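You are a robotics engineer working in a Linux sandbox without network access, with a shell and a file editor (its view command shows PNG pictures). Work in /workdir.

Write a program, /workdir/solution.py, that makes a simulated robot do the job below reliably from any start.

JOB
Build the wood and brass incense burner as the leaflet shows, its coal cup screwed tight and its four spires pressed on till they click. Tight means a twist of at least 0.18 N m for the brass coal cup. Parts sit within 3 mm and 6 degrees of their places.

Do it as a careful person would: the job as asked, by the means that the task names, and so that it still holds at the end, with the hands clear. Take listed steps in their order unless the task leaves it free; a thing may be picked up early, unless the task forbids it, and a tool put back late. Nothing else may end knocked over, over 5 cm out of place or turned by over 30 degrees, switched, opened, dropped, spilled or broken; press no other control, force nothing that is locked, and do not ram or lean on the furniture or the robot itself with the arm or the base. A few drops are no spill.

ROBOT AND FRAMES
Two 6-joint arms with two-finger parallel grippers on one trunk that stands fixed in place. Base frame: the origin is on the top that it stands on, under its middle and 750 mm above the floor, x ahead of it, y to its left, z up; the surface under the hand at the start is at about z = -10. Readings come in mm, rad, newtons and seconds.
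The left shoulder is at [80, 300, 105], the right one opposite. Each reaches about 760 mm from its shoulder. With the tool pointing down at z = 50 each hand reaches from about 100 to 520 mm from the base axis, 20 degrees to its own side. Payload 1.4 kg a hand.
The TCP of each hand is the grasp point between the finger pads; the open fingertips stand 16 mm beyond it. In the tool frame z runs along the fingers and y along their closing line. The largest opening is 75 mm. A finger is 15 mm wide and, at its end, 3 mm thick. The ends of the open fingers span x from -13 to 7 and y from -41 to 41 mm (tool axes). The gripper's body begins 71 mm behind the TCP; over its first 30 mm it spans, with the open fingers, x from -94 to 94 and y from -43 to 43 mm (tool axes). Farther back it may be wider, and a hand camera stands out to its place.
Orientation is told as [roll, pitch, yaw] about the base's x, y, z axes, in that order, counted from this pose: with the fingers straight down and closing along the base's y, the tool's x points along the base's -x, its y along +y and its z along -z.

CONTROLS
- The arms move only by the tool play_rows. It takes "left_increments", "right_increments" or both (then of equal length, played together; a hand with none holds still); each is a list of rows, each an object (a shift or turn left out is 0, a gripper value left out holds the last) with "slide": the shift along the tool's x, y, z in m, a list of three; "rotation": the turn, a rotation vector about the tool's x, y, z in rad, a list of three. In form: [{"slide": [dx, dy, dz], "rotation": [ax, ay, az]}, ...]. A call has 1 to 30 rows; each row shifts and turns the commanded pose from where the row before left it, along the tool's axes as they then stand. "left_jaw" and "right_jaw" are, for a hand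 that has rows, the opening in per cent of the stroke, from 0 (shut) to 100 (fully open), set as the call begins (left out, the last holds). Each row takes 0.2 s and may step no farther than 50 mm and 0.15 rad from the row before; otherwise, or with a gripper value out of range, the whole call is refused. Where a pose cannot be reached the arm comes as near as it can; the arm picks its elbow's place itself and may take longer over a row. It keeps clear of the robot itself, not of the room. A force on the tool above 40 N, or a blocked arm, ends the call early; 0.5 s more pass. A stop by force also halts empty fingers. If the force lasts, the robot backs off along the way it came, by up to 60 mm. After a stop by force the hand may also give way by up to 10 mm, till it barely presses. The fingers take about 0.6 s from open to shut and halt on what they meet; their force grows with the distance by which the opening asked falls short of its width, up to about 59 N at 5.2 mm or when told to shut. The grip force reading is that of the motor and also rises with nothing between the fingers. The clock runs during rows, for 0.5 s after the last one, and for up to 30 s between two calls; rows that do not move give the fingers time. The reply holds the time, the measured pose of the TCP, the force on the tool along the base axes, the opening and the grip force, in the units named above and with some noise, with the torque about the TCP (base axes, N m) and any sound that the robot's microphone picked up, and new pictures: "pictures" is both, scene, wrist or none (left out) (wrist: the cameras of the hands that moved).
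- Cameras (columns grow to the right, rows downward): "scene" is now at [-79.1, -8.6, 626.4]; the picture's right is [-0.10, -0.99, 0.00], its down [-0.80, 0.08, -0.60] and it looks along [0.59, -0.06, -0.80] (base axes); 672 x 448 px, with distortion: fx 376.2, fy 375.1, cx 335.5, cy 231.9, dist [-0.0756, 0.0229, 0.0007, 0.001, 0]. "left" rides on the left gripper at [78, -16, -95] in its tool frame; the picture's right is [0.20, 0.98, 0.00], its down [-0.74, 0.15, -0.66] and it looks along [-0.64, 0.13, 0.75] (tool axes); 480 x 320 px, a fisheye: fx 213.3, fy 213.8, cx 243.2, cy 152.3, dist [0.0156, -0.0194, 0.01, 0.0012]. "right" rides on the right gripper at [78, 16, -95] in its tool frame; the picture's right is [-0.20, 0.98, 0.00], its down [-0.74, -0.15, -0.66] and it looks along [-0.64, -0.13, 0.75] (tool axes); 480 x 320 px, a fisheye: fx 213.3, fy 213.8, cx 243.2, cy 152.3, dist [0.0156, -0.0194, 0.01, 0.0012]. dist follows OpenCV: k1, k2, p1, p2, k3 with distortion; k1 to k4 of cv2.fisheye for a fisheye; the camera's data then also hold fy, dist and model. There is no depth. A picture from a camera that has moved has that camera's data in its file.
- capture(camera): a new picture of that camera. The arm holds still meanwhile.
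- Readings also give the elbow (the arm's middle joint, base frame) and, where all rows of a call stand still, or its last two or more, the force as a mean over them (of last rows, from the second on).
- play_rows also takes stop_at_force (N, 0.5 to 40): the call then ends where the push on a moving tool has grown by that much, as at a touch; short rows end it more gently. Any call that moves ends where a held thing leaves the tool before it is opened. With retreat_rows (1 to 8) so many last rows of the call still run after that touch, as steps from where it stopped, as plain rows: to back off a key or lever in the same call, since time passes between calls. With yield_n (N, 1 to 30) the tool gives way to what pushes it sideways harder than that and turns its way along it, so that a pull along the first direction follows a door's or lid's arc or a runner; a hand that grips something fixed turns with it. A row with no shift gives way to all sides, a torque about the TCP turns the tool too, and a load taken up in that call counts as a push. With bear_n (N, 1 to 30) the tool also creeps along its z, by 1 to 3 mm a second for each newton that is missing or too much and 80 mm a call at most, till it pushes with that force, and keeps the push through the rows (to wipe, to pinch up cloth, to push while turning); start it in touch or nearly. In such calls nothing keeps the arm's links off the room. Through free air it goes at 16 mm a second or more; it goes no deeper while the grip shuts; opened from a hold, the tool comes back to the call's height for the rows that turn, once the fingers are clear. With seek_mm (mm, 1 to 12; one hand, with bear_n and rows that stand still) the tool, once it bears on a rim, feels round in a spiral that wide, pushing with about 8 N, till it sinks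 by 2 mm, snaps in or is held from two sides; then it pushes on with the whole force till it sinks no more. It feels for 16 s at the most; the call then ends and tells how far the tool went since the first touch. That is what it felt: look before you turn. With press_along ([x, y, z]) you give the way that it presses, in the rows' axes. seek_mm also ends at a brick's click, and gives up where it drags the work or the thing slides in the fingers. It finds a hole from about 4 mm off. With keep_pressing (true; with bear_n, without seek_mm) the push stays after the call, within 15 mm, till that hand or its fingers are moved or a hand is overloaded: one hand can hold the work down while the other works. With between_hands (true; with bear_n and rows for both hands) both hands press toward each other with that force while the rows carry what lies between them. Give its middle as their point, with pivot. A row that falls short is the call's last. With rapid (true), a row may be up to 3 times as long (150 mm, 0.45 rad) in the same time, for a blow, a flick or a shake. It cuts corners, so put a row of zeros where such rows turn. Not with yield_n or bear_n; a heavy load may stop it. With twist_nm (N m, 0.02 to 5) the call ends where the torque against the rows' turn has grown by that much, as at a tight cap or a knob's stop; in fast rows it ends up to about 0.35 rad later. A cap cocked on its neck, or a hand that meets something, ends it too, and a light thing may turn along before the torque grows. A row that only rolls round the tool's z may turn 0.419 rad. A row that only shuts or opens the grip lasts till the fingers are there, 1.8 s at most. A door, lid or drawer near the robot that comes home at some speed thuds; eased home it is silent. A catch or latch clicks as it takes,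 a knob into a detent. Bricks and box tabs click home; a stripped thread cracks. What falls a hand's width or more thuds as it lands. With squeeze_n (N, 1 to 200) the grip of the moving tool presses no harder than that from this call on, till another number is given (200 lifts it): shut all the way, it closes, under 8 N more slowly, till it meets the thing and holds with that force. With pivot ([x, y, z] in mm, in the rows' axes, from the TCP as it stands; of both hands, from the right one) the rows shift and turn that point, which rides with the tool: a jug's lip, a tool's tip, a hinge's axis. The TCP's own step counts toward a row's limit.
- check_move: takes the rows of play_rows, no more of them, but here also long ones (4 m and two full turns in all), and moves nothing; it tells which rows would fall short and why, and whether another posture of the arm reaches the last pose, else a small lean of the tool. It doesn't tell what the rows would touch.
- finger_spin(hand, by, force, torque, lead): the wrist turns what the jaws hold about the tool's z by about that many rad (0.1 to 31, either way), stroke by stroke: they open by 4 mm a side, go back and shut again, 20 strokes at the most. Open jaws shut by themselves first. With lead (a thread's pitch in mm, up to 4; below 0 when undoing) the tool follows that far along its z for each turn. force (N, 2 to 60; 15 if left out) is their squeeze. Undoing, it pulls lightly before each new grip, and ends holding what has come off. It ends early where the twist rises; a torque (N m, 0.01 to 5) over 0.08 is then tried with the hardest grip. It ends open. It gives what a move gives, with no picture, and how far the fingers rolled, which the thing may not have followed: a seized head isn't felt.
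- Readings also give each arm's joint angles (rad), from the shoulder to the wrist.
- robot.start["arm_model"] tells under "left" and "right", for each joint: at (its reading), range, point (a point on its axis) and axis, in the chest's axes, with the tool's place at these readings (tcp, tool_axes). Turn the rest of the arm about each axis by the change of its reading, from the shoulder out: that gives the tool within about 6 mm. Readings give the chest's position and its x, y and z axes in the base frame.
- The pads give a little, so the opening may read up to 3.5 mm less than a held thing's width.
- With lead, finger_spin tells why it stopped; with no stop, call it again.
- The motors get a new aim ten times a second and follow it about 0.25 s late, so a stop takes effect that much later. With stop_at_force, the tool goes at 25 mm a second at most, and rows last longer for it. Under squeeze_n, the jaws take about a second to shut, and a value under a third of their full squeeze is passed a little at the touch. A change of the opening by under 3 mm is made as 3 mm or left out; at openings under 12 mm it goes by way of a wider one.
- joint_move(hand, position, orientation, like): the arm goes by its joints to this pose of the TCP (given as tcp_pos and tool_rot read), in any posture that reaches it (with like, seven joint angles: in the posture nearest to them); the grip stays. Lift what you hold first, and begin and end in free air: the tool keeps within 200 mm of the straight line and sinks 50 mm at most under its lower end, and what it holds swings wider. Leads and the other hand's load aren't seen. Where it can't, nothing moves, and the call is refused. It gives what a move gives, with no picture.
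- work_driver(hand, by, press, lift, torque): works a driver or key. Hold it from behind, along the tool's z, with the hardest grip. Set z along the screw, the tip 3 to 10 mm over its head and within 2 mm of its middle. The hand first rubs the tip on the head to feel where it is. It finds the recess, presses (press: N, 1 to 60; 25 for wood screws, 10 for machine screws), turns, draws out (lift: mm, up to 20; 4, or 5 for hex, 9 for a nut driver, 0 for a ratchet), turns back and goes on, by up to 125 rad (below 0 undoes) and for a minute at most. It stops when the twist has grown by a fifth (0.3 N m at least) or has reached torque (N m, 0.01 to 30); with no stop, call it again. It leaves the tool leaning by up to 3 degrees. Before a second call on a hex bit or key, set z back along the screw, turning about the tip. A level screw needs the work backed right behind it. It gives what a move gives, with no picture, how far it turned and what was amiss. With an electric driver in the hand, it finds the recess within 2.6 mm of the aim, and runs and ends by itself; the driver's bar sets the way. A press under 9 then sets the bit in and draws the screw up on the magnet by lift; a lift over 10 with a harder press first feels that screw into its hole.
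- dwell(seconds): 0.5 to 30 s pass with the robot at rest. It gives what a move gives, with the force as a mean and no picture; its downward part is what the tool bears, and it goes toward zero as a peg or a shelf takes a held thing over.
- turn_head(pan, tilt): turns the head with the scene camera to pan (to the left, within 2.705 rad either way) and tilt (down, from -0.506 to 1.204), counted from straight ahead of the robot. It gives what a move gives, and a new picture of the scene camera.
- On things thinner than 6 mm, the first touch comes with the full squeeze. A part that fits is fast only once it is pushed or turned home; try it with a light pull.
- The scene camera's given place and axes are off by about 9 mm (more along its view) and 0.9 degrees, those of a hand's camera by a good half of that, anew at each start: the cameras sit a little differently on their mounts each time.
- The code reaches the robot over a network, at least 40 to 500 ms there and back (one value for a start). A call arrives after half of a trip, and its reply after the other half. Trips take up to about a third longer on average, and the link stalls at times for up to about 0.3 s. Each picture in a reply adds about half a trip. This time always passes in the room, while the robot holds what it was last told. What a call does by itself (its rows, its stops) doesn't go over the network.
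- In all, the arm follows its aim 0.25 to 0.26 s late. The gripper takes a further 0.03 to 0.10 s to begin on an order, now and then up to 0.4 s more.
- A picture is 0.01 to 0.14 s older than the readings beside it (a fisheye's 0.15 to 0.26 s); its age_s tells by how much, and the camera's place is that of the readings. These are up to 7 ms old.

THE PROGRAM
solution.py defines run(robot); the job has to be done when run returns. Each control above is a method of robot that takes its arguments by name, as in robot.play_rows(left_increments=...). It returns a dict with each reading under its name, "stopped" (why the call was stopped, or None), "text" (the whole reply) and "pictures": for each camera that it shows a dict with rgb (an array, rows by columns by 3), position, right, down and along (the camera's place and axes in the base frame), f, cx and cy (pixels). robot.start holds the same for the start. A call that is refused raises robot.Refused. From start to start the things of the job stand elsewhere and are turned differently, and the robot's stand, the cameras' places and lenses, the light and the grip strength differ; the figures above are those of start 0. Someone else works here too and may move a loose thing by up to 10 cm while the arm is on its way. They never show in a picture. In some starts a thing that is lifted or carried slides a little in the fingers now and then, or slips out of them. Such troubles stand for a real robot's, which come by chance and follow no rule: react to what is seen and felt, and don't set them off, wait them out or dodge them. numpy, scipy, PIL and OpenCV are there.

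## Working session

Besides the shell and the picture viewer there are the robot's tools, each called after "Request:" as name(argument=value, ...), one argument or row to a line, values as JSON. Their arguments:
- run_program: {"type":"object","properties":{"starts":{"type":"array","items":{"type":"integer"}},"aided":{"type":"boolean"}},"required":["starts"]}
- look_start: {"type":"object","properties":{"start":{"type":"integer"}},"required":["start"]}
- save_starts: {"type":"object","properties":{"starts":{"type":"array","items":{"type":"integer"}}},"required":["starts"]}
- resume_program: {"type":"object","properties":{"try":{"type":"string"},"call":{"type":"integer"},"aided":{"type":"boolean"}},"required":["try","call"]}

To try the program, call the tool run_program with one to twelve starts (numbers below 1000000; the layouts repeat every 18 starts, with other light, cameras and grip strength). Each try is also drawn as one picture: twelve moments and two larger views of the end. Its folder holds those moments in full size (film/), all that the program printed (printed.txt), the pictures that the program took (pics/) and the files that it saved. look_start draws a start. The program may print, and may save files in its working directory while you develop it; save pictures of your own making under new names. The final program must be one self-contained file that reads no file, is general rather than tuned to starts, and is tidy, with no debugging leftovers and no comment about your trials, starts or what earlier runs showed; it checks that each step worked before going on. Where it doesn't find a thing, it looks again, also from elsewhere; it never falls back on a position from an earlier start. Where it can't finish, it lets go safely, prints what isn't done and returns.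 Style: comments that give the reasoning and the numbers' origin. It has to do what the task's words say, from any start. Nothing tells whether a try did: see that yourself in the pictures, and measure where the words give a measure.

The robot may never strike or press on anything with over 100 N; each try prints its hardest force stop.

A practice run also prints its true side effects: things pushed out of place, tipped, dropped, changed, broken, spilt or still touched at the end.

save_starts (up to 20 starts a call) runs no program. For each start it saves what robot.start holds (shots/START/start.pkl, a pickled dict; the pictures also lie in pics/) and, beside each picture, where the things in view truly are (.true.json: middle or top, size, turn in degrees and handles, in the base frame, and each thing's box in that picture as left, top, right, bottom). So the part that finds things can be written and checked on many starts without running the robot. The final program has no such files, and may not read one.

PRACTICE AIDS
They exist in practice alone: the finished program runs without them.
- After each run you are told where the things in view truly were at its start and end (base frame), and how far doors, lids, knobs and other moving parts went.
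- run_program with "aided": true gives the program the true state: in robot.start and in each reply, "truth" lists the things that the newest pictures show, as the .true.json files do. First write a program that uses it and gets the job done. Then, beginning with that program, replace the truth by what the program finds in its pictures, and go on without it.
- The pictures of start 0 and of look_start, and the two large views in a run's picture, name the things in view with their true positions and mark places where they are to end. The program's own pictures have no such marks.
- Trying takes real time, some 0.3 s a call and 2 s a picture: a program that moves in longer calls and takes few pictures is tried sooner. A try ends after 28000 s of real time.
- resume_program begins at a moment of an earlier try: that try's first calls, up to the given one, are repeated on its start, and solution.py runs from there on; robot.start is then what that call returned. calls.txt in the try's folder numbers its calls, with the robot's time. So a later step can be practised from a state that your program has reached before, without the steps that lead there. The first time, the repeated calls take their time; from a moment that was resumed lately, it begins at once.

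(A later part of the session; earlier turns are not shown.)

```bash
cd /workdir && sed -n 330,400p src/l_job.py; cat src/k_survey.py src/i_search.py
```

```text
                hand.held = None
                hand.play(opening=hand.opening + 18, still=5)  # what has fallen comes to rest
                if self.clearance(hand, hand.linkage.angles, hand.opening) < 15:
                    hand.nudge(backed(hand.tool.pose, 40), still=1)

    def left(self):
        """The parts that are not yet fitted, in the leaflet's order."""
        return [thing for kind in SEATS for thing in self.all(kind) if not thing.fitted]

    def build(self):
        self.take_stock()
        for _ in range(80):  # about 16 moves are needed if all goes well
            left = self.left()
            if not left:
                return
            if self.setbacks > 10:
                break
            try:
                if left[0].kind in (PILLAR, HEAD) and not any(hand.held for hand in self.hands):
                    self.find(*self.all(FOOT))
                    self.inspect()
                for thing in self.all(FOOT) + self.left():  # the later ones so as not to hit them
                    self.find(thing)
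                self.advance(self.left()[0].kind)
            except Mishap as mishap:
                print(f'Taking it up anew: {mishap}.')
                self.setbacks += 1
                with contextlib.suppress(Mishap):
                    self.disengage()
            if len(self.left()) < len(left):
                self.setbacks = 0
        raise Failure('too many moves have failed')

    def withdraw(self):
        """Set down what is still held, and take the hands away."""
        for hand in self.hands:
            with contextlib.suppress(Mishap):
                if hand.held:
                    goal = self.refuge(hand)
                    self.place(hand, goal)
                    self.release(hand, goal.base)
            with contextlib.suppress(Mishap):
                self.park(hand)


def run(robot):
    job = Job(robot)
    try:
        job.build()
        print('The incense burner is built.')
    except Failure as failure:
        left = [thing.kind.name for thing in job.left()]
        print(f'Giving up: {failure}. Not fitted: {", ".join(left)}.')
    job.withdraw()
# --------------------------------------------------------------------------------------
# Looking round for the things, at the start and whenever one is not where it was.
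# --------------------------------------------------------------------------------------

PANS = (0, 0.75, -0.75)  # with a tilt of 0.95 rad these views cover all that the arms reach
TOUR = [(250, 0)] + [(x, y * side) for side in (1, -1) for x, y in
                     ((450, 130), (250, 280), (430, 450), (220, 560), (0, 520), (80, 130))]


class Survey(World):

    def vacant(self, thing, base, seats):
        """The seats on a base that no other thing of the same kind has taken."""
        taken = [base.sees(other)[:2, 3] for other in self.all(thing.kind)
                 if other.parent is base and other is not thing]
        return [seat for seat in seats if all(norm(seat[:2, 3] - place) > 15 for place in taken)]

    def seat(self, thing, base, seat):
        thing.put(base, seat, variances([0.4, 0.4, 1], 0.3 if thing.kind is PILLAR else 1))
        thing.slack = variances(2, 3)

    def scan(self, hand=None):
        """Take a picture, and look in it for the things whose places are not known."""
        view, camera = self.picture(hand)
        for thing in self.around(camera.pose[:3, 3], 300 if hand else np.inf):
            self.see(view, camera, thing)
        leaflet, = self.all(LEAFLET)
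        if not hand and not leaflet.known:
            Search(self, view, camera).find_leaflet(leaflet)
        Search(self, view, camera).find_parts()
        # What has slipped from the fingers may have dropped into a seat.
        for thing in self.stock:
            if hand and thing.kind in SEATS:
                for kind, seats in [SEATS[thing.kind]] + [(HOLDER, HOLDER_SEATS)] * (thing.kind is PILLAR):
                    base, = self.all(kind)
                    for seat in self.vacant(thing, base, seats):
                        if not thing.parent and base in view.confirmed:
                            self.seat(thing, base, seat)
                            if (self.see(view, camera, thing) or 0) < 0.6:
                                thing.lose()

    def face(self, pan):
        self.call('turn_head', pan=float(pan), tilt=0.95)

    def hover(self, place):
        """Bring a free hand's camera to some 270 mm from a place. Returns that hand."""
        choices = []
        for hand, tilt in itertools.product(self.hands, (-35, -15, 5, 22, 40)):
            tools = (pose(place, turn(Z, SPINS)) @ grip(0 * UP, 0, tilt)
                     @ pose(1.2 * hand.camera.local[:3, 3]))
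            costs = awkwardness(self, hand, [tools], None) + (np.inf if hand.held else 0)
            choices.append(Way(costs.min() + max(tilt, 0) / 20, hand=hand, tool=tools[costs.argmin()]))
        best = cheapest(choices)
        if np.isinf(best.cost):
            raise Mishap('no hand can look there')
        self.travel(best.hand, best.hand.posture(best.tool), 75)
        return best.hand

    def close_views(self, thing):
        """Go through the views nearest at hand, each time giving the hand whose camera has it,
        or None for the scene camera."""
        yield from [hand for hand in self.hands if not hand.parked()] + [None]
        if thing.pose[:2, 3].any():  # it has been seen before: under that place, and on the burner
            burner = [other.middle for other in self.things if other.rides_on(*self.all(FOOT))]
            for place in [thing.middle * [1, 1, 0] + 60 * UP] + sorted(burner, key=UP.dot)[-1:]:
                with contextlib.suppress(Mishap):
                    yield self.hover(place)

    def wide_views(self):
        """Likewise through views of the whole table."""
        for hand in self.hands:
            self.park(hand)
        for pan in PANS:
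            yield self.face(pan)
        for hand, swivel in itertools.product(self.hands, (1.0, -0.7)):  # parked arms hide a strip
            with contextlib.suppress(Mishap):
                self.travel(hand, PARKED + swivel * hand.side * np.eye(6)[0])
                yield self.face(PANS[hand.side])
        for x, y in TOUR:
            with contextlib.suppress(Mishap):
                yield self.hover([x, y, 60])

    def find(self, thing):
        """Look from more and more places till a thing is found, then face the burner again."""
        if thing.known:
            return
        for _ in range(2):
            for hand in itertools.chain(self.close_views(thing), self.wide_views()):
                self.scan(hand)
                if thing.known:
                    return self.face(bearing(self.all(FOOT)[0].middle - self.eye.pose[:3, 3]))
            # It may have been knocked over, or taken for another part: all those are sought anew.
            thing.upset = True
            for other in self.stock:
                if other.parent is self.table and other.kind in SEATS:
                    other.lose()
        raise Failure(f'the {thing.kind.name} cannot be found')

    def take_stock(self):
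        for hand in self.hands:
            # Nothing is known yet. Rearing at the shoulder takes a hand up and no farther out.
            hand.play(hand.sweep([hand.solve(hand.command) + [0, -0.5, 0.1, 0, 0, 0]]))
            self.park(hand)
        (leaflet,), (holder,), (foot,) = map(self.all, (LEAFLET, HOLDER, FOOT))
        for pillar, seat in zip(self.all(PILLAR), HOLDER_SEATS):
            self.seat(pillar, holder, seat)  # each is looked at closely before it is taken
        for pan in PANS:
            if not leaflet.known:
                self.face(pan)
                Search(self, *self.picture()).find_leaflet(leaflet)
        for pan in PANS:
            if len(self.things) < len(self.stock):
                self.face(pan)
                Search(self, *self.picture()).find_parts()
        self.face(bearing(foot.middle - self.eye.pose[:3, 3]))


# --------------------------------------------------------------------------------------
# Search: finding things on the table by their colours and silhouettes.
# --------------------------------------------------------------------------------------

# A tint is the pair of logarithms of red over green and green over blue. The table's stays
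# under 0.12, in shadow too. Each material's points its own way, within these degrees.
HUES = {RED: (-5, 14), WOOD: (-30, 38), BEECH: (54, 58), BRASS: (65, 82)}
Sighting = collections.namedtuple('Sighting', 'score thing frame')


class Search:
    """Goes over one picture for the things whose places are not known."""

    def __init__(self, world, view, camera):
        self.world, self.view, self.camera = world, view, camera
        tint = -np.diff(np.log(view.colour + 0.04))
        self.hue, self.depth = bearing(tint) / DEG, norm(tint)
        self.mask()

    def mask(self):
        """Make the maps to match against. What arms or known things cover has no say in them."""
        grid = np.mgrid[:self.view.size[0]:2, :self.view.size[1]:2].T + 0.5
        pixels = grid.reshape(-1, 2)
        owner = trace(self.world.scene(self.camera), self.view.rays(pixels))[2]
        free = ((owner < 0) & self.view.shows(pixels, 0)).reshape(grid.shape[:2])
        self.free = cv2.erode(cv2.resize(free.astype(np.float32), self.view.size), None)
        # Dark wood pales where it shines, and the table has light stains: light needs more tint.
        light = self.view.colour[..., 1]
        self.coloured = (self.free * (abs(self.hue - 25) < 75)
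                         * np.clip(self.depth / 0.12 / (0.3 + light) - 1, 0, 1))
        self.bare = self.free * (self.depth < 0.2) * (light > DARK)
        # A pixel votes 1 for its own material and about 0 for another. The table votes -1,
        # but a grey that is too dark for it may be sheen on wood, and abstains.
        pale = (self.free - self.coloured) * np.clip((light - 0.3) / 0.15, 0, 1)
        self.votes = {}
        for material, hues in HUES.items():
            likeness = np.exp(-((self.hue - np.clip(self.hue, *hues)) / 11) ** 2)
            self.votes[material] = self.coloured * (1.1 * likeness - 0.1) - pale

    def pixels(self, points):
        """Where points, given in the table's frame, appear."""
        return self.view.pixels(apply(self.camera.sees(self.world.table), points))

    @staticmethod
    def read(image, pixels):
        return cv2.remap(image.astype(np.float32), pixels.astype(np.float32), None, cv2.INTER_LINEAR)

    def patches(self, image, height, radius, count=8):
        """The places in reach where a map, laid flat at a height, has a patch of some size."""
        x, y = np.mgrid[-200:900:4, -900:900:4]
        places = np.stack([x, y, np.full(x.shape, height)], -1)
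        flat, bare = (self.read(each, self.pixels(places)) for each in (image, self.bare))
        peaks = cv2.GaussianBlur(flat, (0, 0), radius / 6) - cv2.GaussianBlur(flat, (0, 0), radius / 3)
        found = ((peaks == ndimage.maximum_filter(peaks, 7)) & (peaks > 0.05)
                 & (cv2.GaussianBlur(bare, (0, 0), radius / 2) > 0.25)
                 & (np.hypot(x - 60, abs(y) - 300) < 750))
        return places[found][np.argsort(-peaks[found])[:count]]

    def find_leaflet(self, leaflet):
        """Its pictures are darker than the paper 45 mm to either side of each. It has to be
        found before the parts, or they might be taken for them."""
        best, most = None, 0.17
        offsets = np.mgrid[-20:21:5, -20:21:5, :1].reshape(3, -1, 1).transpose(1, 2, 0)
        for place in self.patches(self.coloured, LEAFLET_PRINT[0, 2], 35, 30):
            axes = turn(Z, bearing(place) + np.arange(-150, -29, 3) * DEG)
            frames = (pose(place + offsets, axes) @ pose(-LEAFLET_PRINT[0])).reshape(-1, 4, 4)
            left, *inked, right = (self.read(self.view.colour[..., 2], self.pixels(
                apply(frames, LEAFLET_PRINT + [x, 0, 0]))) for x in (-45, -12, 0, 12, 45))
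            scores = np.clip(np.minimum(left, right) - inked, 0, 0.4).mean((0, 2))
            if scores.max() > most:
                best, most = frames[scores.argmax()], scores.max()
        if best is not None:
            self.adopt(leaflet, best)

    def match(self, thing, frame):
        """Slide the silhouette of a thing, with all that it carries, to where it fits best."""
        seen = self.camera.sees(self.world.table) @ frame
        family = [(other.kind, seen @ thing.sees(other)) for other in self.world.stock
                  if other.rides_on(thing)]
        corners = np.vstack([self.view.pixels(apply(at, kind.skin)) for kind, at in family])
        low, high = corners.min(0), corners.max(0)
        step = max(0.7, (high - low).max() / 32)
        size = ((high - low) / step).astype(int)
        grid = low + step * np.mgrid[-16:size[0] + 17, -16:size[1] + 17].T
        inner = grid[9:-9, 9:-9]
        _, material, owner = (a.reshape(inner.shape[:2]) for a in trace(
            [(kind.shape, at) for kind, at in family], self.view.rays(inner.reshape(-1, 2))))
        gap = ndimage.distance_transform_edt(owner < 0)
        inside, rim = gap == 0, (gap > 1.5 / step) & (gap < 5.5)

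        def total(image, where):
            return cv2.matchTemplate(self.read(image, grid), where.astype(np.float32), cv2.TM_CCORR)

        scores = (sum(total(self.votes[m], material == m) for m in np.unique(material[inside]))
                  - total(self.coloured, rim) / 2)
        best = np.unravel_index(scores.argmax(), scores.shape)
        shown = total(self.free, inside)[best]
        # It has to be mostly in view, of the right colours, and mostly surrounded by our table.
        if (shown <= 0.7 * inside.sum() or scores[best] < 0.3 * shown
                or total(self.bare, rim)[best] < 0.55 * rim.sum()):
            return None
        middle = apply(frame, thing.kind.body.middle)
        eye = self.world.table.sees(self.camera)
        ray = eye[:3, :3] @ self.view.rays([self.pixels(middle) + step * np.subtract(best[::-1], 9)])[0]
        distance = (middle[2] - eye[2, 3]) / ray[2]
        return Sighting(scores[best] * (step * distance / self.view.focal[0]) ** 2, thing,
                        shifted(frame, eye[:3, 3] + distance * ray - middle))

    def sightings(self, thing):
        kind, table, scene = thing.kind, self.camera.sees(self.world.table), self.world.scene(self.camera)
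        for rest in kind.rests[:None if thing.upset else 1]:
            headings = SPINS[::2] if rest else SPINS[:6] if kind.body.square else SPINS[:1]
            # A square thing is taken to have turned least, so that its load stays where it is.
            frames = kind.resting(rest, bearing(thing.local[:3, 0]) + headings - 45 * DEG)
            height = apply(frames[0], kind.body.middle)[2]
            for place in self.patches(np.maximum(self.votes[kind.body.material], 0), height,
                                      0.6 * kind.body.extent):
                if not self.view.fisheye and sum(norm((place - at)[:2]) < 25 for at in thing.misses) > 1:
                    continue  # something else looks like it from afar
                found = [self.match(thing, frame) for frame in shifted(frames, place * [1, 1, 0])]
                # Silhouettes of kindred shapes differ by a tenth, so the edges have a say too.
                for score, _, frame in sorted(filter(None, found), key=lambda s: -s.score)[:3]:
                    spread = restated(variances([4, 4, 0.5], [0.5, 0.5, 10]),
                                      inverse(frame) @ pose(apply(frame, kind.body.middle)))
                    fit = Fit(self.view, [(kind.shape, table @ frame)] + scene, spread)
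                    yield Sighting(score * (0.3 + fit.quality) * (1 if rest == kind.rests[0] else 0.8),
                                   thing, frame)

    def find_parts(self):
        """Give each patch to the kind that explains most of it."""
        lost = {thing.kind: thing for thing in self.world.stock
                if not thing.parent and thing.kind is not LEAFLET}
        sightings = [sighting for thing in lost.values() for sighting in self.sightings(thing)]
        count = len(self.world.things)
        for _, like, frame in sorted(sightings, key=lambda sighting: -sighting.score):
            thing = next((thing for thing in self.world.all(like.kind) if not thing.parent), None)
            # The patch may be taken by now, and each find corrects the camera's pose a little.
            sighting = thing and self.match(thing, frame)
            if sighting:
                self.adopt(thing, sighting.frame)
        if len(self.world.things) > count:  # that may have freed the outline of a neighbour
            self.find_parts()

    def adopt(self, thing, frame):
        """Put a thing on the table where the picture shows it, unless its edges disagree."""
        world, last = self.world, thing.local
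        thing.put(world.table, frame, variances(0.15, 0.15))
        thing.loosen(thing.level(50, 30))
        thing.slack = thing.level(10, 8)
        shown, weights = self.camera.sees(thing), np.linalg.cholesky(inverse(thing.level(3, 8, 50))).T
        world.belief.tie(self.camera, thing, lambda seen: weights @ motion(shown, seen))
        if world.see(self.view, self.camera, thing) == 0:
            thing.parent, thing.local = None, last
        self.mask()
```

```bash
cd /workdir && cat src/h_world.py src/g_hand.py
```

```text
# --------------------------------------------------------------------------------------
# The table with all that is on it: looking at it, and keeping clear of it.
# --------------------------------------------------------------------------------------

SEEN = 0.45  # a thing is taken as seen when this share of its edges lies where it should


class World:
    """The link to the robot, and all that is known of it and of the things."""

    def __init__(self, robot):
        self.robot, self.reply = robot, robot.start
        self.belief = Belief()
        # The top lies up to a centimetre under the base's origin.
        self.table = Frame(self.belief, None, pose(-5 * UP), variances([0.01, 0.01, 4], 0.01))
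        self.hands = [Hand(self, self.belief, 'left', 1), Hand(self, self.belief, 'right', -1)]
        self.neck = Frame(self.belief, None, pose(), variances(0, 0))
        self.eye = Frame(self.belief, self.neck, pose(), variances([6, 6, 12], 0.8))
        self.stock = [Thing(self.belief, kind) for kind in
                      [LEAFLET, FOOT, HEAD, HOLDER, TIN, CUP, DOME, SPINDLE] + [PILLAR, SPIRE] * 4]
        self.heard = ''
        self.setbacks, self.dice = 0, np.random.default_rng(0)
        self.daring = 0  # how much of the margin to the robot's own body is given up
        for hand in self.hands:
            self.see_fingers(hand, View(robot.start['pictures'][hand.name]))

    @property
    def things(self):
        return [thing for thing in self.stock if thing.known]

    def all(self, kind):
        return [thing for thing in self.stock if thing.kind is kind]

    def call(self, control, **arguments):
        try:
            self.reply = getattr(self.robot, control)(**arguments)
        except self.robot.Refused as refusal:
            raise Mishap(f'{control} was refused: {refusal}') from refusal
        self.heard += str(self.reply.get('heard') or '')
        for hand in self.hands:
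            hand.hear(self.reply)
            hand.linkage.follow()
        return self.reply

    def picture(self, hand=None):
        """A new picture from a hand's camera, or from the scene camera, and that camera."""
        name = hand.name if hand else 'scene'
        view = View(self.robot.capture(camera=name)['pictures'][name])
        if not hand:
            self.neck.local = view.given
        return view, hand.camera if hand else self.eye

    def see_fingers(self, hand, view):
        """The fingers' outline tells how the camera sits on its mount."""
        noise = variances(0.3, 0.2)
        fit = Fit(view, [(fingers(hand.opening, 3), hand.camera.sees(hand.tool))],
                  self.belief.spread(hand.camera, hand.tool) + noise)
        if fit.quality > SEEN:
            self.belief.learn(hand.camera, hand.tool, fit.frame, fit.spread, noise)

    def scene(self, camera, but=()):
        """All that a camera may have in view, in its frame."""
        eye = inverse(camera.pose)
        scene = [(thing.kind.shape, eye @ thing.pose) for thing in self.things if thing not in but]
        for hand in self.hands:
            middles, radii = hand.balls(hand.linkage.angles)
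            count = len(ARM_BALLS) if camera is hand.camera else None
            scene += [(fingers(hand.opening), eye @ hand.tool.pose),
                      (Shape([Balls(middles[:count], radii[:count])]), eye)]
        return scene

    def orient(self, view, camera, thing):
        """Which way a lying thing points is hard to tell from afar, so a close look tries others."""
        spread = self.belief.spread(camera, thing) + thing.level(5, 10)
        scene = self.scene(camera, [thing])

        def quality(change):
            return Fit(view, [(thing.kind.shape, camera.sees(thing) @ change)] + scene,
                       restated(spread, inverse(change))).quality

        present = quality(pose())
        if present < 0.8:
            best = max(inverse(thing.pose) @ about(thing.middle, turn(Z, SPINS)) @ thing.pose, key=quality)
            if quality(best) > max(present + 0.1, 0.6):
                thing.restate(best)

    def see(self, view, camera, thing):
        """Correct the belief by a thing's outline.

        Returns how well it fits, 0 if it is not there, or None if it is hidden."""
        if view.fisheye and thing.parent is self.table and lean(thing.pose) > 20 * DEG:
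            self.orient(view, camera, thing)
        start = camera.sees(thing)
        # What a fit cannot know: the model's size is good to 0.3 per cent, which tells as distance.
        middle = thing.kind.body.middle
        noise = variances(0.15, 0.25)
        noise[:3, :3] += np.outer(*[0.003 * (inverse(start)[:3, 3] - middle)] * 2)
        noise = restated(noise, pose(middle))
        scene = [(thing.kind.shape, start)] + self.scene(camera, [thing])
        tight = self.belief.spread(camera, thing) + noise
        # What is fitted, or shown by other things in this picture to be in place, has not moved.
        doubted = (self.belief.chain(camera, thing) - view.confirmed
                   - {other for other in self.stock if other.fitted})
        slack, slopes = self.belief.slack(doubted), self.belief.slopes(camera, thing)
        fit, loose = Fit(view, scene, tight), Fit(view, scene, tight + slopes @ slack @ slopes.T)
        if (loose.quality > max(SEEN, fit.quality - 0.03)
                and loose.evidence(loose.prior) > loose.evidence(tight) + 5):
            fit = loose
        if fit.quality <= SEEN or fit.surprise() > 40:
            return 0 if fit.visible() else None
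        self.belief.cov += slack * (fit is loose)
        self.belief.learn(camera, thing, fit.frame, fit.spread, noise)
        view.confirmed |= doubted | {thing}
        return fit.quality

    def look(self, hand, things):
        """Take a picture and look for these things in it, in their order. Returns those seen."""
        view, camera = self.picture(hand)
        return [thing for thing in things if self.see(view, camera, thing)]

    def around(self, place, reach):
        """The things near a place, the large ones, which fix the camera's pose best, first."""
        near = [thing for thing in self.things if thing.kind not in (LEAFLET, TIN)
                and norm(thing.middle - place) < reach + thing.kind.body.extent]
        return sorted(near, key=lambda thing: -thing.kind.body.extent)

    def gaps(self, points, but=()):
        """How far points are from the nearest thing."""
        gaps = np.full(points.shape[:-1], float(NEAR))
        for thing in self.things:
            if thing not in but:
                local = apply(inverse(thing.pose), points)
                for body in thing.kind.shape.bodies:
                    gaps = np.minimum(gaps, body.distance(local))
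        return gaps

    def clearance(self, hand, postures, opening, but=(), skin=None):
        """How near the arm, and the skin of what it holds, come to anything in each posture."""
        middles, radii = hand.balls(postures, opening, skin)
        bulky = len(hand.cover)
        heights = middles[..., 2] - self.table.pose[2, 3]
        # Fingers and load may all but touch the table.
        heights[..., bulky:] += 14 * (heights[..., bulky:] - radii[bulky:] + 1.5)
        gaps = np.minimum(heights, self.gaps(middles, but))
        other = self.hands[hand is self.hands[0]]
        for middle, radius in zip(*other.balls(PARKED)):
            gaps[..., :bulky] = np.minimum(gaps[..., :bulky],
                                           norm(middles[..., :bulky, :] - middle) - radius - 20)
        return np.minimum((gaps - radii).min(-1), hand.leeway(postures, opening) + self.daring)

    def stops(self, hand, end):
        """Postures by which a way may leave its end: over it, round about, and drawn in."""
        shifts = np.vstack([np.outer([40, 80, 130, 190, 260], UP),
                            self.dice.normal(UP, 0.8, (40, 3)) * np.linspace(20, 140, 40)[:, None]])
        raised = np.clip(hand.solve(shifted(hand.chain(end)[-1], shifts)),
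                         np.minimum(end, LOWEST + 0.1), np.maximum(end, HIGHEST - 0.06))
        return np.vstack([raised, [end[0], -0.25, 1.4, 1.3, 0, 0], [end[0], *PARKED[1:]]])

    def route(self, hand, goal, opening):
        """Postures that lead to a goal high over the things, by the shortest way that is clear."""
        ends = np.array([hand.solve(hand.command), goal])
        skin = apply(hand.held.local, hand.held.kind.skin) if hand.held else None
        places = hand.chain(ends)[-1][:, :3, 3]
        tight = self.clearance(hand, ends, opening, [hand.held], skin)

        def risk(postures):
            """The cost of coming within 30 mm of things, or within 110 mm of the table, where
            one may have been moved to. Less is asked near the way's ends."""
            tools = hand.chain(postures)[-1]
            offsets = tools[:, None, :3, 3] - places
            gaps = self.clearance(hand, postures, opening, [hand.held], skin)
            wish = np.minimum(30, (tight + 0.25 * norm(offsets)).min(1))
            low = apply(tools, [[0, 0, 16]] if skin is None else skin)[..., 2].min(1)
            sunk = np.minimum(110, 0.8 * norm(offsets[..., :2]).min(1)) - low
            return np.where(gaps < np.minimum(wish - 3, wish / 3), np.inf,
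                            np.maximum(wish - gaps - 2, 0) / 4 + np.maximum(sunk, 0) / 20)

        stops = np.vstack([ends] + [self.stops(hand, end) for end in ends])
        lengths, risks = norm(stops[:, None] - stops) + 0.15, risk(stops)
        # A leg is checked in full only once it is part of the way that seems best.
        costs, checked = lengths + np.maximum(risks[:, None], risks), set()
        while True:
            totals, onward = dijkstra(costs, indices=1, return_predecessors=True)
            if np.isinf(totals[0]):
                raise Mishap(f'there is no clear way for the {hand.name} arm')
            way = [0]
            while way[-1] != 1:
                way.append(onward[way[-1]])
            legs = set(zip(way, way[1:])) - checked
            if not legs:
                return stops[way[1:]]
            for a, b in legs:
                leg = np.linspace(stops[a], stops[b], int(lengths[a, b] / 0.035))
                costs[a, b] = costs[b, a] = lengths[a, b] + risk(leg).max()
            checked |= legs

    def travel(self, hand, goal, opening=None):
        """Go to a posture through free air, with the other arm out of the way."""
        other = self.hands[hand is self.hands[0]]
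        if goal is not PARKED:
            self.park(other)
        for _ in range(3):
            way = self.route(hand, goal, max(hand.opening, opening or 0))
            trouble = hand.play(hand.sweep(way, *((30, 0.11) if hand.held else ())), opening, 1)
            if not trouble:
                return hand.anchor()
            if self.reply['stopped']:  # a row that merely fell short is worth another try
                break
        raise Mishap(f'the {hand.name} arm stopped: {trouble}')

    def park(self, hand):
        if not hand.parked():
            self.travel(hand, PARKED)


# --------------------------------------------------------------------------------------
# The hands, in true poses.
# --------------------------------------------------------------------------------------

# Balls that cover an arm, from its pictures: the link (6 is the tool), the place, the radius.
ARM_BALLS = ([(1, (0, y, z), 48) for y, z in ((0, 130), (0, 175), (0, 220), (20, 264), (-20, 264))]
             + [(2, (x, 0, 60), 44) for x in (50, 100, 150, 200, 245)]
             + [(3, (0, 0, -74), 42), (3, (55, 0, -65), 44), (6, (-44, 0, -125), 40)]
             + [(6, (x, y, -82), 22) for x in (-78, -55, -33, -10) for y in (-22, 0, 22)])
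# The robot's own fixed parts, fitted to where check_move draws the line: the camera's pole,
# and the arms' shoulders on their plates.
FIXTURES = ([Body(FINGER, [(0, 0), (53, 0), (53, 58), (34, 62), (34, 102), (20, 110), (20, 250),
                           (0, 250)]),
             Body(FINGER, [(0, 0), (60, 0), (60, 450), (0, 450)], at=(-45, 0, 250))]
            + [Body(FINGER, [(0, 0), (55, 0), (68, 25), (68, 60), (55, 95), (25, 120), (0, 120)],
                    at=(60, y, 60)) for y in (300, -300)]
            + [Body(FINGER, [(0, 0), (39, 0), (39, 66), (0, 66)], True, (60, y + aside, 0))
               for y in (300, -300) for aside in (-66, 0, 66)])
PARKED = np.array([0, -0.7, 1.8, 0.4, 0, 0])  # reared up, out of the scene camera's view


@functools.lru_cache(None)
def finger_balls(opening):
    """Rows of x, y, z and radius for balls that fill both fingers."""
    sections, balls = np.array(FINGER_SECTIONS)[::-1], []
    for z in (14, 8, 1, -7, -17, -29, -43, -59):
        rear, front, inner, outer = (np.interp(z, sections[:, 0], column) for column in sections.T[1:])
        radius = (outer - inner) / 2 + 0.5
        count = int((front - rear) / max(2 * radius, 6)) + 1
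        balls += [(x, side * (opening + inner + outer) / 2, z, radius) for side in (1, -1)
                  for x in np.linspace(rear + radius, front - radius, count)]
    roots = [(x, side * (opening / 2 + 20), -63, 10) for x in (-86, 0) for side in (1, -1)]
    return np.array(balls + roots)


class Hand(Arm):
    """An arm with its gripper and its camera, moved by where they are believed to be."""

    def __init__(self, link, belief, name, side):
        super().__init__(link, name, side)
        self.linkage = Linkage(belief, self)
        self.tool = Frame(belief, self.linkage, pose(), variances(2, 0.7))
        mount = inverse(self.read) @ View(link.reply['pictures'][name]).given
        self.camera = Frame(belief, self.tool, mount, variances([3.5, 3.5, 7], 0.4))
        root = np.array([0, 0, -95])  # where the camera's bracket leaves the gripper
        self.cover = ARM_BALLS + [(6, root + share * (apply(mount, -12 * UP) - root), radius)
                                  for share, radius in ((0.3, 14), (0.6, 14), (1, 21))]
        self.held = self.origin = None  # the thing in it, and where that was taken from

    def parked(self):
        return norm(self.solve(self.command) - PARKED) < 0.15

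    def holds(self, thing):
        """Whether the opening suits a thing; the pads give by up to 3.5 mm."""
        return -5 < self.opening - thing.kind.span(thing.sees(self.tool)) < 3

    def posture(self, tools):
        """The joint readings that put the tool at these true poses."""
        ends = inverse(self.linkage.parent.pose) @ tools @ inverse(self.tool.local)
        angles = self.solve(shifted(ends, self.base))
        return angles - self.linkage.bend(angles)

    def balls(self, postures, opening=None, skin=None):
        """Middles and radii of balls that cover the arm, and if asked its fingers and load."""
        stand = self.linkage.parent.pose @ pose(-self.base)
        links = [stand @ link for link in self.chain(postures + self.linkage.bend(postures))]
        links[6] = links[6] @ self.tool.local
        middles = [apply(links[link], [place]) for link, place, _ in self.cover]
        radii = [radius for *_, radius in self.cover]
        if opening is not None:
            middles.append(apply(links[6], finger_balls(round(opening))[:, :3]))
            radii += list(finger_balls(round(opening))[:, 3])
        if skin is not None:
            middles.append(apply(links[6], skin))
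            radii += [3] * len(skin)
        return np.concatenate(middles, -2), np.array(radii)

    def leeway(self, postures, opening):
        """How much nearer to its own body the robot would let the gripper come. It judges
        that by its readings, and the balls tell its verdict to within 8 mm."""
        *links, tool = self.chain(postures)
        balls = np.vstack([finger_balls(round(opening))]
                          + [[*place, radius] for link, place, radius in self.cover if link == 6])
        middles = apply(tool, balls[:, :3])
        gaps = np.min([body.distance(middles) for body in FIXTURES], 0) - balls[:, 3]
        camera = apply(inverse(links[1]) @ tool, balls[-1, :3])  # as seen from the upper arm
        return np.minimum(gaps.min(-1), norm(np.minimum(camera, [np.inf, np.inf, 0])) - 52) - 5

    def nudge(self, tool, step=8, ease=0, **options):
        """Move the command by as much as the tool is off a pose, and ease a share of any
        sideways push."""
        angles = (self.solve(self.command) + self.posture(tool) - self.solve(self.read)
                  - ease * self.give(self.tip())[:, :2] @ self.push()[:2])
        angles = np.clip(angles, LOWEST - 0.1 * np.eye(6)[2], HIGHEST)
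        self.move(self.line(self.chain(angles)[-1], step), **options)

    def tip(self):
        """The held thing's lower end, or else the fingertips, in the tool's frame."""
        return self.held.local[:3, 3] if self.held else 8 * UP

    def slip(self, shifts, degrees):
        """The covariance of the held thing's moving between the pads, by the tool's axes."""
        return restated(variances(shifts, degrees), inverse(self.held.local) @ pose(8 * UP))

    def burden(self):
        """The joints' lag under the weight of the held thing."""
        if not self.held:
            return 0
        kind = self.held.kind
        return self.give(apply(self.held.local, kind.body.middle))[:, Z] * kind.weight

    def push(self):
        """The force and torque that the tip exerts.

        The joints' lag tells this better than the force reading. Friction blurs it by 0.3
        degrees and the command by 0.7 mm, so the likeliest push is taken, not the exact one."""
        give = self.give(self.tip())
        likely = np.diag([4.0, 4, 15, 100, 100, 300]) ** 2
        blur = inverse(self.jacobian(self.solve(self.read)))[:, :3] * (3 if self.adrift else 0.7)
        spread = give @ likely @ give.T + blur @ blur.T + np.eye(6) * (0.3 * DEG) ** 2
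        return likely @ give.T @ inverse(spread) @ (self.lag() - self.burden())

    def reach(self, tool, point, within=(0.6, 0.6, 1)):
        """Bring a point of the tool to its place, though the joints stick and slip."""
        for _ in range(8):
            miss = apply(tool, point) - apply(self.tool.pose, point)
            if norm(miss / within) < 1:
                break
            if -self.push()[Z] > 2.5 and -4 < miss[Z] < 0:  # it drags on something, so stay above that
                tool = shifted(tool, (0.7 - miss[Z]) * UP)
                self.exert(tool, point, 0)
            else:
                self.nudge(tool)
            if norm(self.push()[:3]) > 7:
                raise Mishap(f'the {self.name} hand met something on its way')

    def exert(self, tool, point, force):
        """Take a pose in which a point of the tool presses down with a force.

        A command that merely went deeper would make the soft wrist push sideways too."""
        angles = self.posture(tool)
        angles = np.clip(angles - force * self.give(point, angles)[:, Z], LOWEST, HIGHEST)
        self.move(self.line(self.chain(angles)[-1], 5, 0.13))
```

```bash
cd /workdir && cat src/j_plan.py src/c_parts.py
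```

```text
# --------------------------------------------------------------------------------------
# Planning: which hand takes a thing how, so that it can also put it where it is to go.
# Costs are about 1 for an awkward but sound choice, and infinite for an impossible one.
# --------------------------------------------------------------------------------------

def wide(kind, hold):
    """The opening in which a hand comes to a thing and leaves it."""
    return min(kind.span(hold) + (12 if kind is SPIRE else 18), 75)


def backed(tools, distance):
    """Tools drawn back, half along the fingers and half upward: the grasp stays in view."""
    return shifted(tools, distance * unit(UP - tools[..., :3, 2]))


def awkwardness(world, hand, stages, thing, opening=75, caution=1):
    """The cost of each of some alternatives, given the tool's poses (stages x alternatives).

    A plan is made with caution, so that it still holds when things are seen better."""
    postures = hand.posture(np.array(stages))
    spare = room(postures).min(0)
    costs = np.full(len(spare), np.inf)
    able = spare > 0.01 + 0.03 * caution
    if able.any():
        postures = postures[:, able]
        gap = world.clearance(hand, postures, opening, [thing]).min(0)
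        stretch = np.maximum(1 - postures[0, :, 2], 0)  # a straight arm is soft and inexact
        balks = sum(2 * np.exp(-norm(postures - other).min(0) / 0.3) for other in hand.balked)
        costs[able] = (3 * np.exp(-spare[able] / 0.07) + postures[0, :, 4:] ** 2 @ [0.4, 0.08]
                       + np.where(gap > 1.5 * caution - 0.5, 6 * np.exp(-gap / 4), np.inf)
                       + stretch + caution * balks)
    # After setbacks chance has a say, so that the same failing choice is not made for ever.
    return costs + 0.3 * caution * min(world.setbacks, 4) * world.dice.random(len(costs))


def grips(kind, frame, cramped):
    """The ways to hold a thing that rests in a pose: its own pose (which end counts as its
    top), the grip, the tool's poses that give that grip, and its cost."""
    ends = [frame, frame @ kind.reversal] if kind in (PILLAR, SPINDLE) else [frame]
    for end in ends:
        if lean(end) < 20 * DEG:
            for hold, cost in kind.grips:
                yield end, hold, spun(end, kind.spins) @ hold, cost
        elif lean(end) < 150 * DEG and not kind.body.square:
            # Where room is short, the hand may lean aside, or take a spire by base and tip.
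            skews = range(0, 360, 90 if cramped and kind is SPIRE else 180)
            rolls = np.array([0, 13, -13] if cramped else [0]) * DEG
            for skew, tilt, roll in itertools.product(skews, range(-52, 53, 13), rolls):
                endwise = skew % 180 > 0
                point = kind.body.middle if endwise else UP * kind.hold
                # The fingertips, 16 mm past the TCP and 11 wide, stay 1.5 mm over the table.
                height = apply(kind.resting(lean(end) / DEG, 0), point)[2] - 1.5
                height -= 5.5 * abs(np.sin(tilt * DEG)) + (kind.width / 2 + 3) * abs(roll)
                depth = max(kind.depth, 16 - height / np.cos(tilt * DEG))
                axes = turn(Z, bearing(end[:3, 2]) + skew * DEG) @ turn(X, roll)
                tool = grip(apply(end, point), depth, tilt, axes)
                if depth < 14:
                    yield end, inverse(end) @ tool, tool[None], (tilt / 40) ** 2 + 2 * endwise + 8 * abs(roll)


def takings(world, hand, thing, hold, tools, caution=1):
    stages = [tools, backed(tools, 20), backed(tools, 50), shifted(tools, 25 * UP)]
    return awkwardness(world, hand, stages, thing, wide(thing.kind, hold), caution)


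class Goal:
    """Seats on a base, in every spin, of which any will do for a kind of thing."""

    def __init__(self, kind, base, seats):
        self.base, self.travel = base, kind.travel if isinstance(base, Thing) else 5
        self.seats = np.concatenate([spun(seat, kind.spins) for seat in seats])


def puttings(world, hand, thing, hold, goal, caution=1):
    """The cost of putting a thing, held in some grip, into each seat of a goal."""
    seats = goal.base.pose @ goal.seats
    tools = seats @ hold
    above = shifted(tools, (goal.travel + 12) * UP)
    stages = [tools, backed(tools, 20), backed(tools, 45), above]
    costs = awkwardness(world, hand, stages, thing, wide(thing.kind, hold), caution)
    if goal.base is not world.table and thing.kind.span(hold) != thing.kind.width:
        costs[:] = np.inf  # a pad covers its hole
    if np.isfinite(costs).any():  # the hand's camera should see where the thing goes in
        mouths = seats[:, :3, 3] + (goal.travel + 3) * UP
        sight = np.linspace(mouths, (above @ hand.camera.local)[:, :3, 3], 20)[2:14]
        costs += 0.7 * (world.gaps(sight, [thing]).min(0) < 4)
        if thing.kind is CUP and goal.base is not world.table:  # it needs room to be turned
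            costs += 6 / (costs < costs.min() + 1.5).sum()
    return costs


Way = collections.namedtuple('Way', 'cost thing hand end tool goal', defaults=[np.inf] + [None] * 5)


def cheapest(ways):
    return min(ways, key=lambda way: way.cost, default=Way())


def ways_to_take(world, thing, frame, cramped=False):
    """All ways to take a thing from a pose, the best first."""
    ways = []
    for hand, (end, hold, tools, cost) in itertools.product(world.hands, grips(thing.kind, frame, cramped)):
        costs = cost + takings(world, hand, thing, hold, tools)
        if np.isfinite(costs.min()):
            ways.append(Way(costs.min(), thing, hand, end, tools[costs.argmin()]))
    return sorted(ways, key=lambda way: way.cost)


def best_way(world, ways, goal):
    """Of some ways to take a thing, the best for bringing it straight to a goal."""
    best = Way()
    for way in ways:
        if way.cost < best.cost:
            costs = puttings(world, way.hand, way.thing, inverse(way.end) @ way.tool, goal)
            best = cheapest([best, way._replace(cost=way.cost + costs.min(), goal=goal)])
    return best


def direct_way(world, thing, goal):
    return best_way(world, ways_to_take(world, thing, thing.pose), goal)


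def free_spots(world, thing):
    """Poses in which a thing can rest on the table between the arms, the best places first."""
    kind = thing.kind
    places = np.array([[x, y, 0] for x in range(200, 461, 35) for y in range(-175, 176, 35)])
    disc = np.vstack([ring(share * kind.body.extent, 0, 0, 8) for share in (0.2, 0.6, 1)])
    free = world.gaps(apply(world.table.pose, places[:, None] + disc), [thing]).min(1)
    for _ in range(4):
        best = (np.minimum(free, 45) - norm(places - [290, 0, 0]) / 20).argmax()
        if free[best] < 15:
            break
        place = places[best]
        free[norm(places - place) < 90] = -np.inf
        if kind in (PILLAR, SPIRE):  # these stand too unsteadily
            yield from (pose(place + kind.radius * UP, turn(Z, SPINS[::3]) @ turn(Y, np.pi / 2))
                        @ pose(-kind.body.middle))
        else:
            yield from pose(place, turn(Z, SPINS[:6 if kind.body.square else 1:2]))


def any_way(world, things, goal):
    """The best way for one of some things to a goal, or to a spot from which it can go on."""
    best = cheapest(direct_way(world, thing, goal) for thing in things)
    detour = 3.0  # setting down and taking up again is worth avoiding
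    for thing in things:
        ways = ways_to_take(world, thing, thing.pose, True) if best.cost > detour + 2.5 else []
        best = cheapest([best, best_way(world, ways, goal)])
        for spot in free_spots(world, thing):
            if not ways or best.cost < ways[0].cost + detour + 2.5:
                break
            first = best_way(world, ways[:20], Goal(thing.kind, world.table, [spot]))
            if first.cost + detour < best.cost:
                second = best_way(world, ways_to_take(world, thing, world.table.pose @ spot), goal)
                best = cheapest([best, first._replace(cost=first.cost + detour + second.cost)])
        if best.hand:
            break
    return best


def plan(world, things, goal):
    """If there is no way, go nearer to the robot's body: it keeps clear of that by itself."""
    for need in (0, 6, 12):
        world.daring = need + 2 * min(world.setbacks, 4)
        way = any_way(world, things, goal)
        if way.hand:
            return way
    things[0].lose()  # perhaps it was seen wrongly
    raise Mishap(f'no hand can bring the {things[0].kind.name} to its place')


# --------------------------------------------------------------------------------------
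# The parts. Their profiles were fitted to close pictures, to about 0.3 mm. A part's origin
# is the middle of its lower end, and its z points up when it is in its place.
# --------------------------------------------------------------------------------------

FOOT_TOP, ROD_TOP = 53.4, 150.6
TENON, SHAFT = 11.0, 64.0  # a pillar's ends, and its length between them (the spindle's too)
HEAD_FLOOR, HEAD_RIM, PIN = 22.0, 48.0, 8.5
CUP_RIM, DOME_LIP = 54.0, 6.2
THREAD, PITCH = 4.0, 1.0  # how far the cup is screwed down, and how far with each turn
WALL_SLOPE = np.arctan2(60 - 46.1, HEAD_RIM - HEAD_FLOOR)  # of the head's outer faces
SPINS = np.arange(0, 360, 15) * DEG


def mirrored(half, length):
    return half + [(r, length - z) for r, z in half[::-1]]


def grip(point, depth, tilt, axes=np.eye(3)):
    """The tool with a point at some depth between its pads, and its camera side tilted down."""
    return pose(point, axes @ turn(Y, -tilt * DEG) @ DOWN) @ pose([1, 0, -depth])


class Kind:
    """A kind of thing. The first of its bodies is the main one."""

    def __init__(self, name, bodies, marks=()):
        self.name, self.shape, self.body = name, Shape(bodies, marks), bodies[0]


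class Part(Kind):
    """A kind of round or square thing.

    rests: the leans, in degrees, in which it can lie on the table, the usual one first;
    width: between the pads when it is held; hold: the height on it that the pads take;
    depth: how far beyond the TCP that is; tilts: the tool's, in degrees, the best first;
    travel: how far it sinks from where it first meets its peg or hole to its seat;
    weight: in newtons."""

    def __init__(self, name, bodies, marks=(), rests=(0,), width=0, hold=0, depth=0, tilts=(),
                 travel=0, weight=0.3):
        super().__init__(name, bodies, marks)
        self.rests, self.width, self.hold, self.depth = rests, width, hold, depth
        self.travel, self.weight = travel, weight
        self.radius, self.height = self.body.start.max(0)
        self.reversal = pose(UP * self.height, DOWN)  # turns it end for end
        self.spins = SPINS[::6] if self.body.square else SPINS
        self.grips = [(grip(UP * hold, depth, tilt), abs(tilt - tilts[0]) / 40) for tilt in tilts]
        # A few points on its edges, about a centimetre apart, stand for it when it is carried.
        points = np.vstack([body.creases[:, 0] + body.at for body in bodies])
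        cells = points // min(self.radius, 15)
        self.skin = points[np.unique(cells, axis=0, return_index=True)[1]]

    def span(self, hold):
        """Its width between the pads in a grip, which is the tool's pose in its own frame."""
        return self.height if abs(hold[2, 1]) > 0.9 else self.width

    def resting(self, rest, headings):
        """Its poses on a level face, with its middle over that face's origin."""
        sine, cosine = np.sin(rest * DEG), np.cos(rest * DEG)
        place = [-sine * self.height / 2, 0, (self.body.start @ [sine, -cosine]).max()]
        return pose(axes=turn(Z, headings)) @ pose(place, turn(Y, rest * DEG))


FOOT = Part('foot',
            [Body(WOOD, [(0, 0), (62, 0), (62, 10.9), (57.4, 10.9), (43.7, 40), (46, 41),
                         (46, FOOT_TOP), (0, FOOT_TOP)], square=True),
             Body(BRASS, [(0, FOOT_TOP), (2.8, FOOT_TOP), (2.8, ROD_TOP - 1.5), (1.6, ROD_TOP),
                          (0, ROD_TOP)])],
            [(ring(4.6, *corner * 30, FOOT_TOP), HOLE, WOOD) for corner in CORNERS]
            + panels(51.5, 25.8, -25.3 * DEG, (35, 9.2), 12.6, 6))
HOLDER = Part('pillar holder', [Body(BEECH, [(0, 0), (50, 0), (50, 20), (0, 20)], square=True)])
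TIN = Part('tin of polish', [Body(BRASS, [(0, 0), (39.5, 0), (39.5, 28), (0, 28)])])
SPINDLE = Part('spindle',
               [Body(RED, mirrored([(0, 0), (12.7, 0), (12.7, 7.7), (7.9, 14), (11.4, 23),
                                    (12.2, 29)], SHAFT))],
               [(ring(4, 0, 0, SHAFT), HOLE, RED)],
               rests=(0, 90), width=26, hold=60, depth=5, tilts=(30, 20, 10, 0, -12, 40, 50, 60, 72),
               travel=ROD_TOP - FOOT_TOP)
PILLAR = Part('pillar',
              [Body(WOOD, mirrored([(0, 0), (3.1, 0), (4.3, 1.5), (4.3, TENON), (8.7, TENON),
                                    (8.7, 18.5), (8.2, 24.2), (6.4, 27.2), (8.1, 40)],
                                   SHAFT + 2 * TENON))],
              rests=(90,), width=18, hold=70, depth=5, tilts=(24, 32, 14, 2, -12, 42, 52, 62, 74),
              travel=TENON)
HEAD = Part('head',
            [Body(WOOD, [(0, 0), (46.1, 0), (46.1, 21.7), (60, HEAD_RIM), (45.1, HEAD_RIM),
                         (36, HEAD_FLOOR), (0, HEAD_FLOOR)], square=True)]
            + [Body(BRASS, [(0, 0), (2.3, 0), (2.3, PIN - 1), (1.4, PIN), (0, PIN)],
                    at=(*corner * 53, HEAD_RIM)) for corner in CORNERS],
            [(ring(3.7, 0, 0, HEAD_FLOOR), HOLE, WOOD)] + panels(53.3, 35, WALL_SLOPE, (38.5, 9.3), 13.8, 6.2),
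            width=13.5, weight=1.8, travel=ROD_TOP - FOOT_TOP - SHAFT)
CUP = Part('coal cup',
           [Body(BRASS, [(0, 0), (15.7, 0), (15.5, 15.6), (23.8, 25.4), (27.3, 37.6),
                         (27.5, CUP_RIM), (25, CUP_RIM), (24.5, 38), (15, 23), (0, 23)])],
           rests=(0, 71), width=55, weight=1.5, hold=46, depth=6, tilts=(28, 18, 5, -8, 38, 48, 58),
           travel=HEAD.travel - HEAD_FLOOR)
SPIRE = Part('spire',
             [Body(BRASS, [(0, 0), (7.3, 0), (7.3, 2.7), (6.5, 5), (7.3, 7.5), (7.2, 16.7),
                           (4.6, 23.2), (1, 33), (0, 33)])],
             [(ring(3, 0, 0, 0)[::-1], HOLE, BRASS)],
             rests=(90, 0), width=14.5, hold=13, depth=10, tilts=(30, 20, 10, 0, 40, 48, 56), travel=PIN)
DOME = Part('dome',
            [Body(BRASS, [(0, 0), (24, 0), (24, DOME_LIP), (28, DOME_LIP), (27.2, 8.5), (23.6, 16),
                          (18.5, 22), (12, 26.8), (5.4, 31), (6.8, 35), (6.8, 45.6), (0, 50.5)])],
            rests=(0, 119), width=14, hold=41, depth=10, tilts=(35, 25, 12, 0, -12, 45, 55),
            travel=DOME_LIP)
# A camera that is level with a pillar's top can hardly tell whether it leans that way.
PILLAR.grips = [(hold, cost + (lean(hold) < 145 * DEG)) for hold, cost in PILLAR.grips]
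# The head is wider than the hand opens, so it is taken by a wall. It would swing till the
# wall's outer face lay flat on a pad, so the tool leans by that slope from the outset.
HEAD.grips = [(grip([0, -49.5, 39.5], 7, tilt, turn(X, WALL_SLOPE) @ turn(Z, side)),
               abs(tilt - 15) / 40) for tilt in (-10, 2, 15, 28, 40) for side in (0, np.pi)]

# In the leaflet's order: what each kind of part goes on, and its seats there.
SEATS = {SPINDLE: (FOOT, [pose(FOOT_TOP * UP)]),
         PILLAR: (FOOT, [pose([*corner * 30, FOOT_TOP - TENON]) for corner in CORNERS]),
         HEAD: (FOOT, [pose((FOOT_TOP + SHAFT) * UP)]),
         CUP: (HEAD, [pose(HEAD_FLOOR * UP)]),
         SPIRE: (HEAD, [pose([*corner * 53, HEAD_RIM]) for corner in CORNERS]),
         DOME: (CUP, [pose((CUP_RIM - DOME_LIP) * UP)])}
HOLDER_SEATS = [pose([*corner * 26, HOLDER.height - TENON]) for corner in CORNERS]

# The leaflet is an A3 card that leans back on a prop; its x runs to the reader's right.
LEAFLET_FACE = pose([0, -97, 0], turn(X, 63.2 * DEG))
LEAFLET = Kind('leaflet',
               [Block(TABLE, *[np.array([[x, -97, 0], [x, 97, 0], [x, 37, 265]], float)
                               for x in (-210, 210)], False)],
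               [(apply(LEAFLET_FACE, (CORNERS * 34 + [102, 49]) @ np.eye(2, 3)), WOOD, TABLE)])
# The middles of its printed pictures, the dark square "from above" first.
LEAFLET_PRINT = apply(LEAFLET_FACE, np.array(
    [[102, 49], [-100, 30], [-100, 71], [-149, 118], [-48, 125], [-149, 203], [-49, 201],
     [52, 200], [153, 233]]) @ np.eye(2, 3))
```

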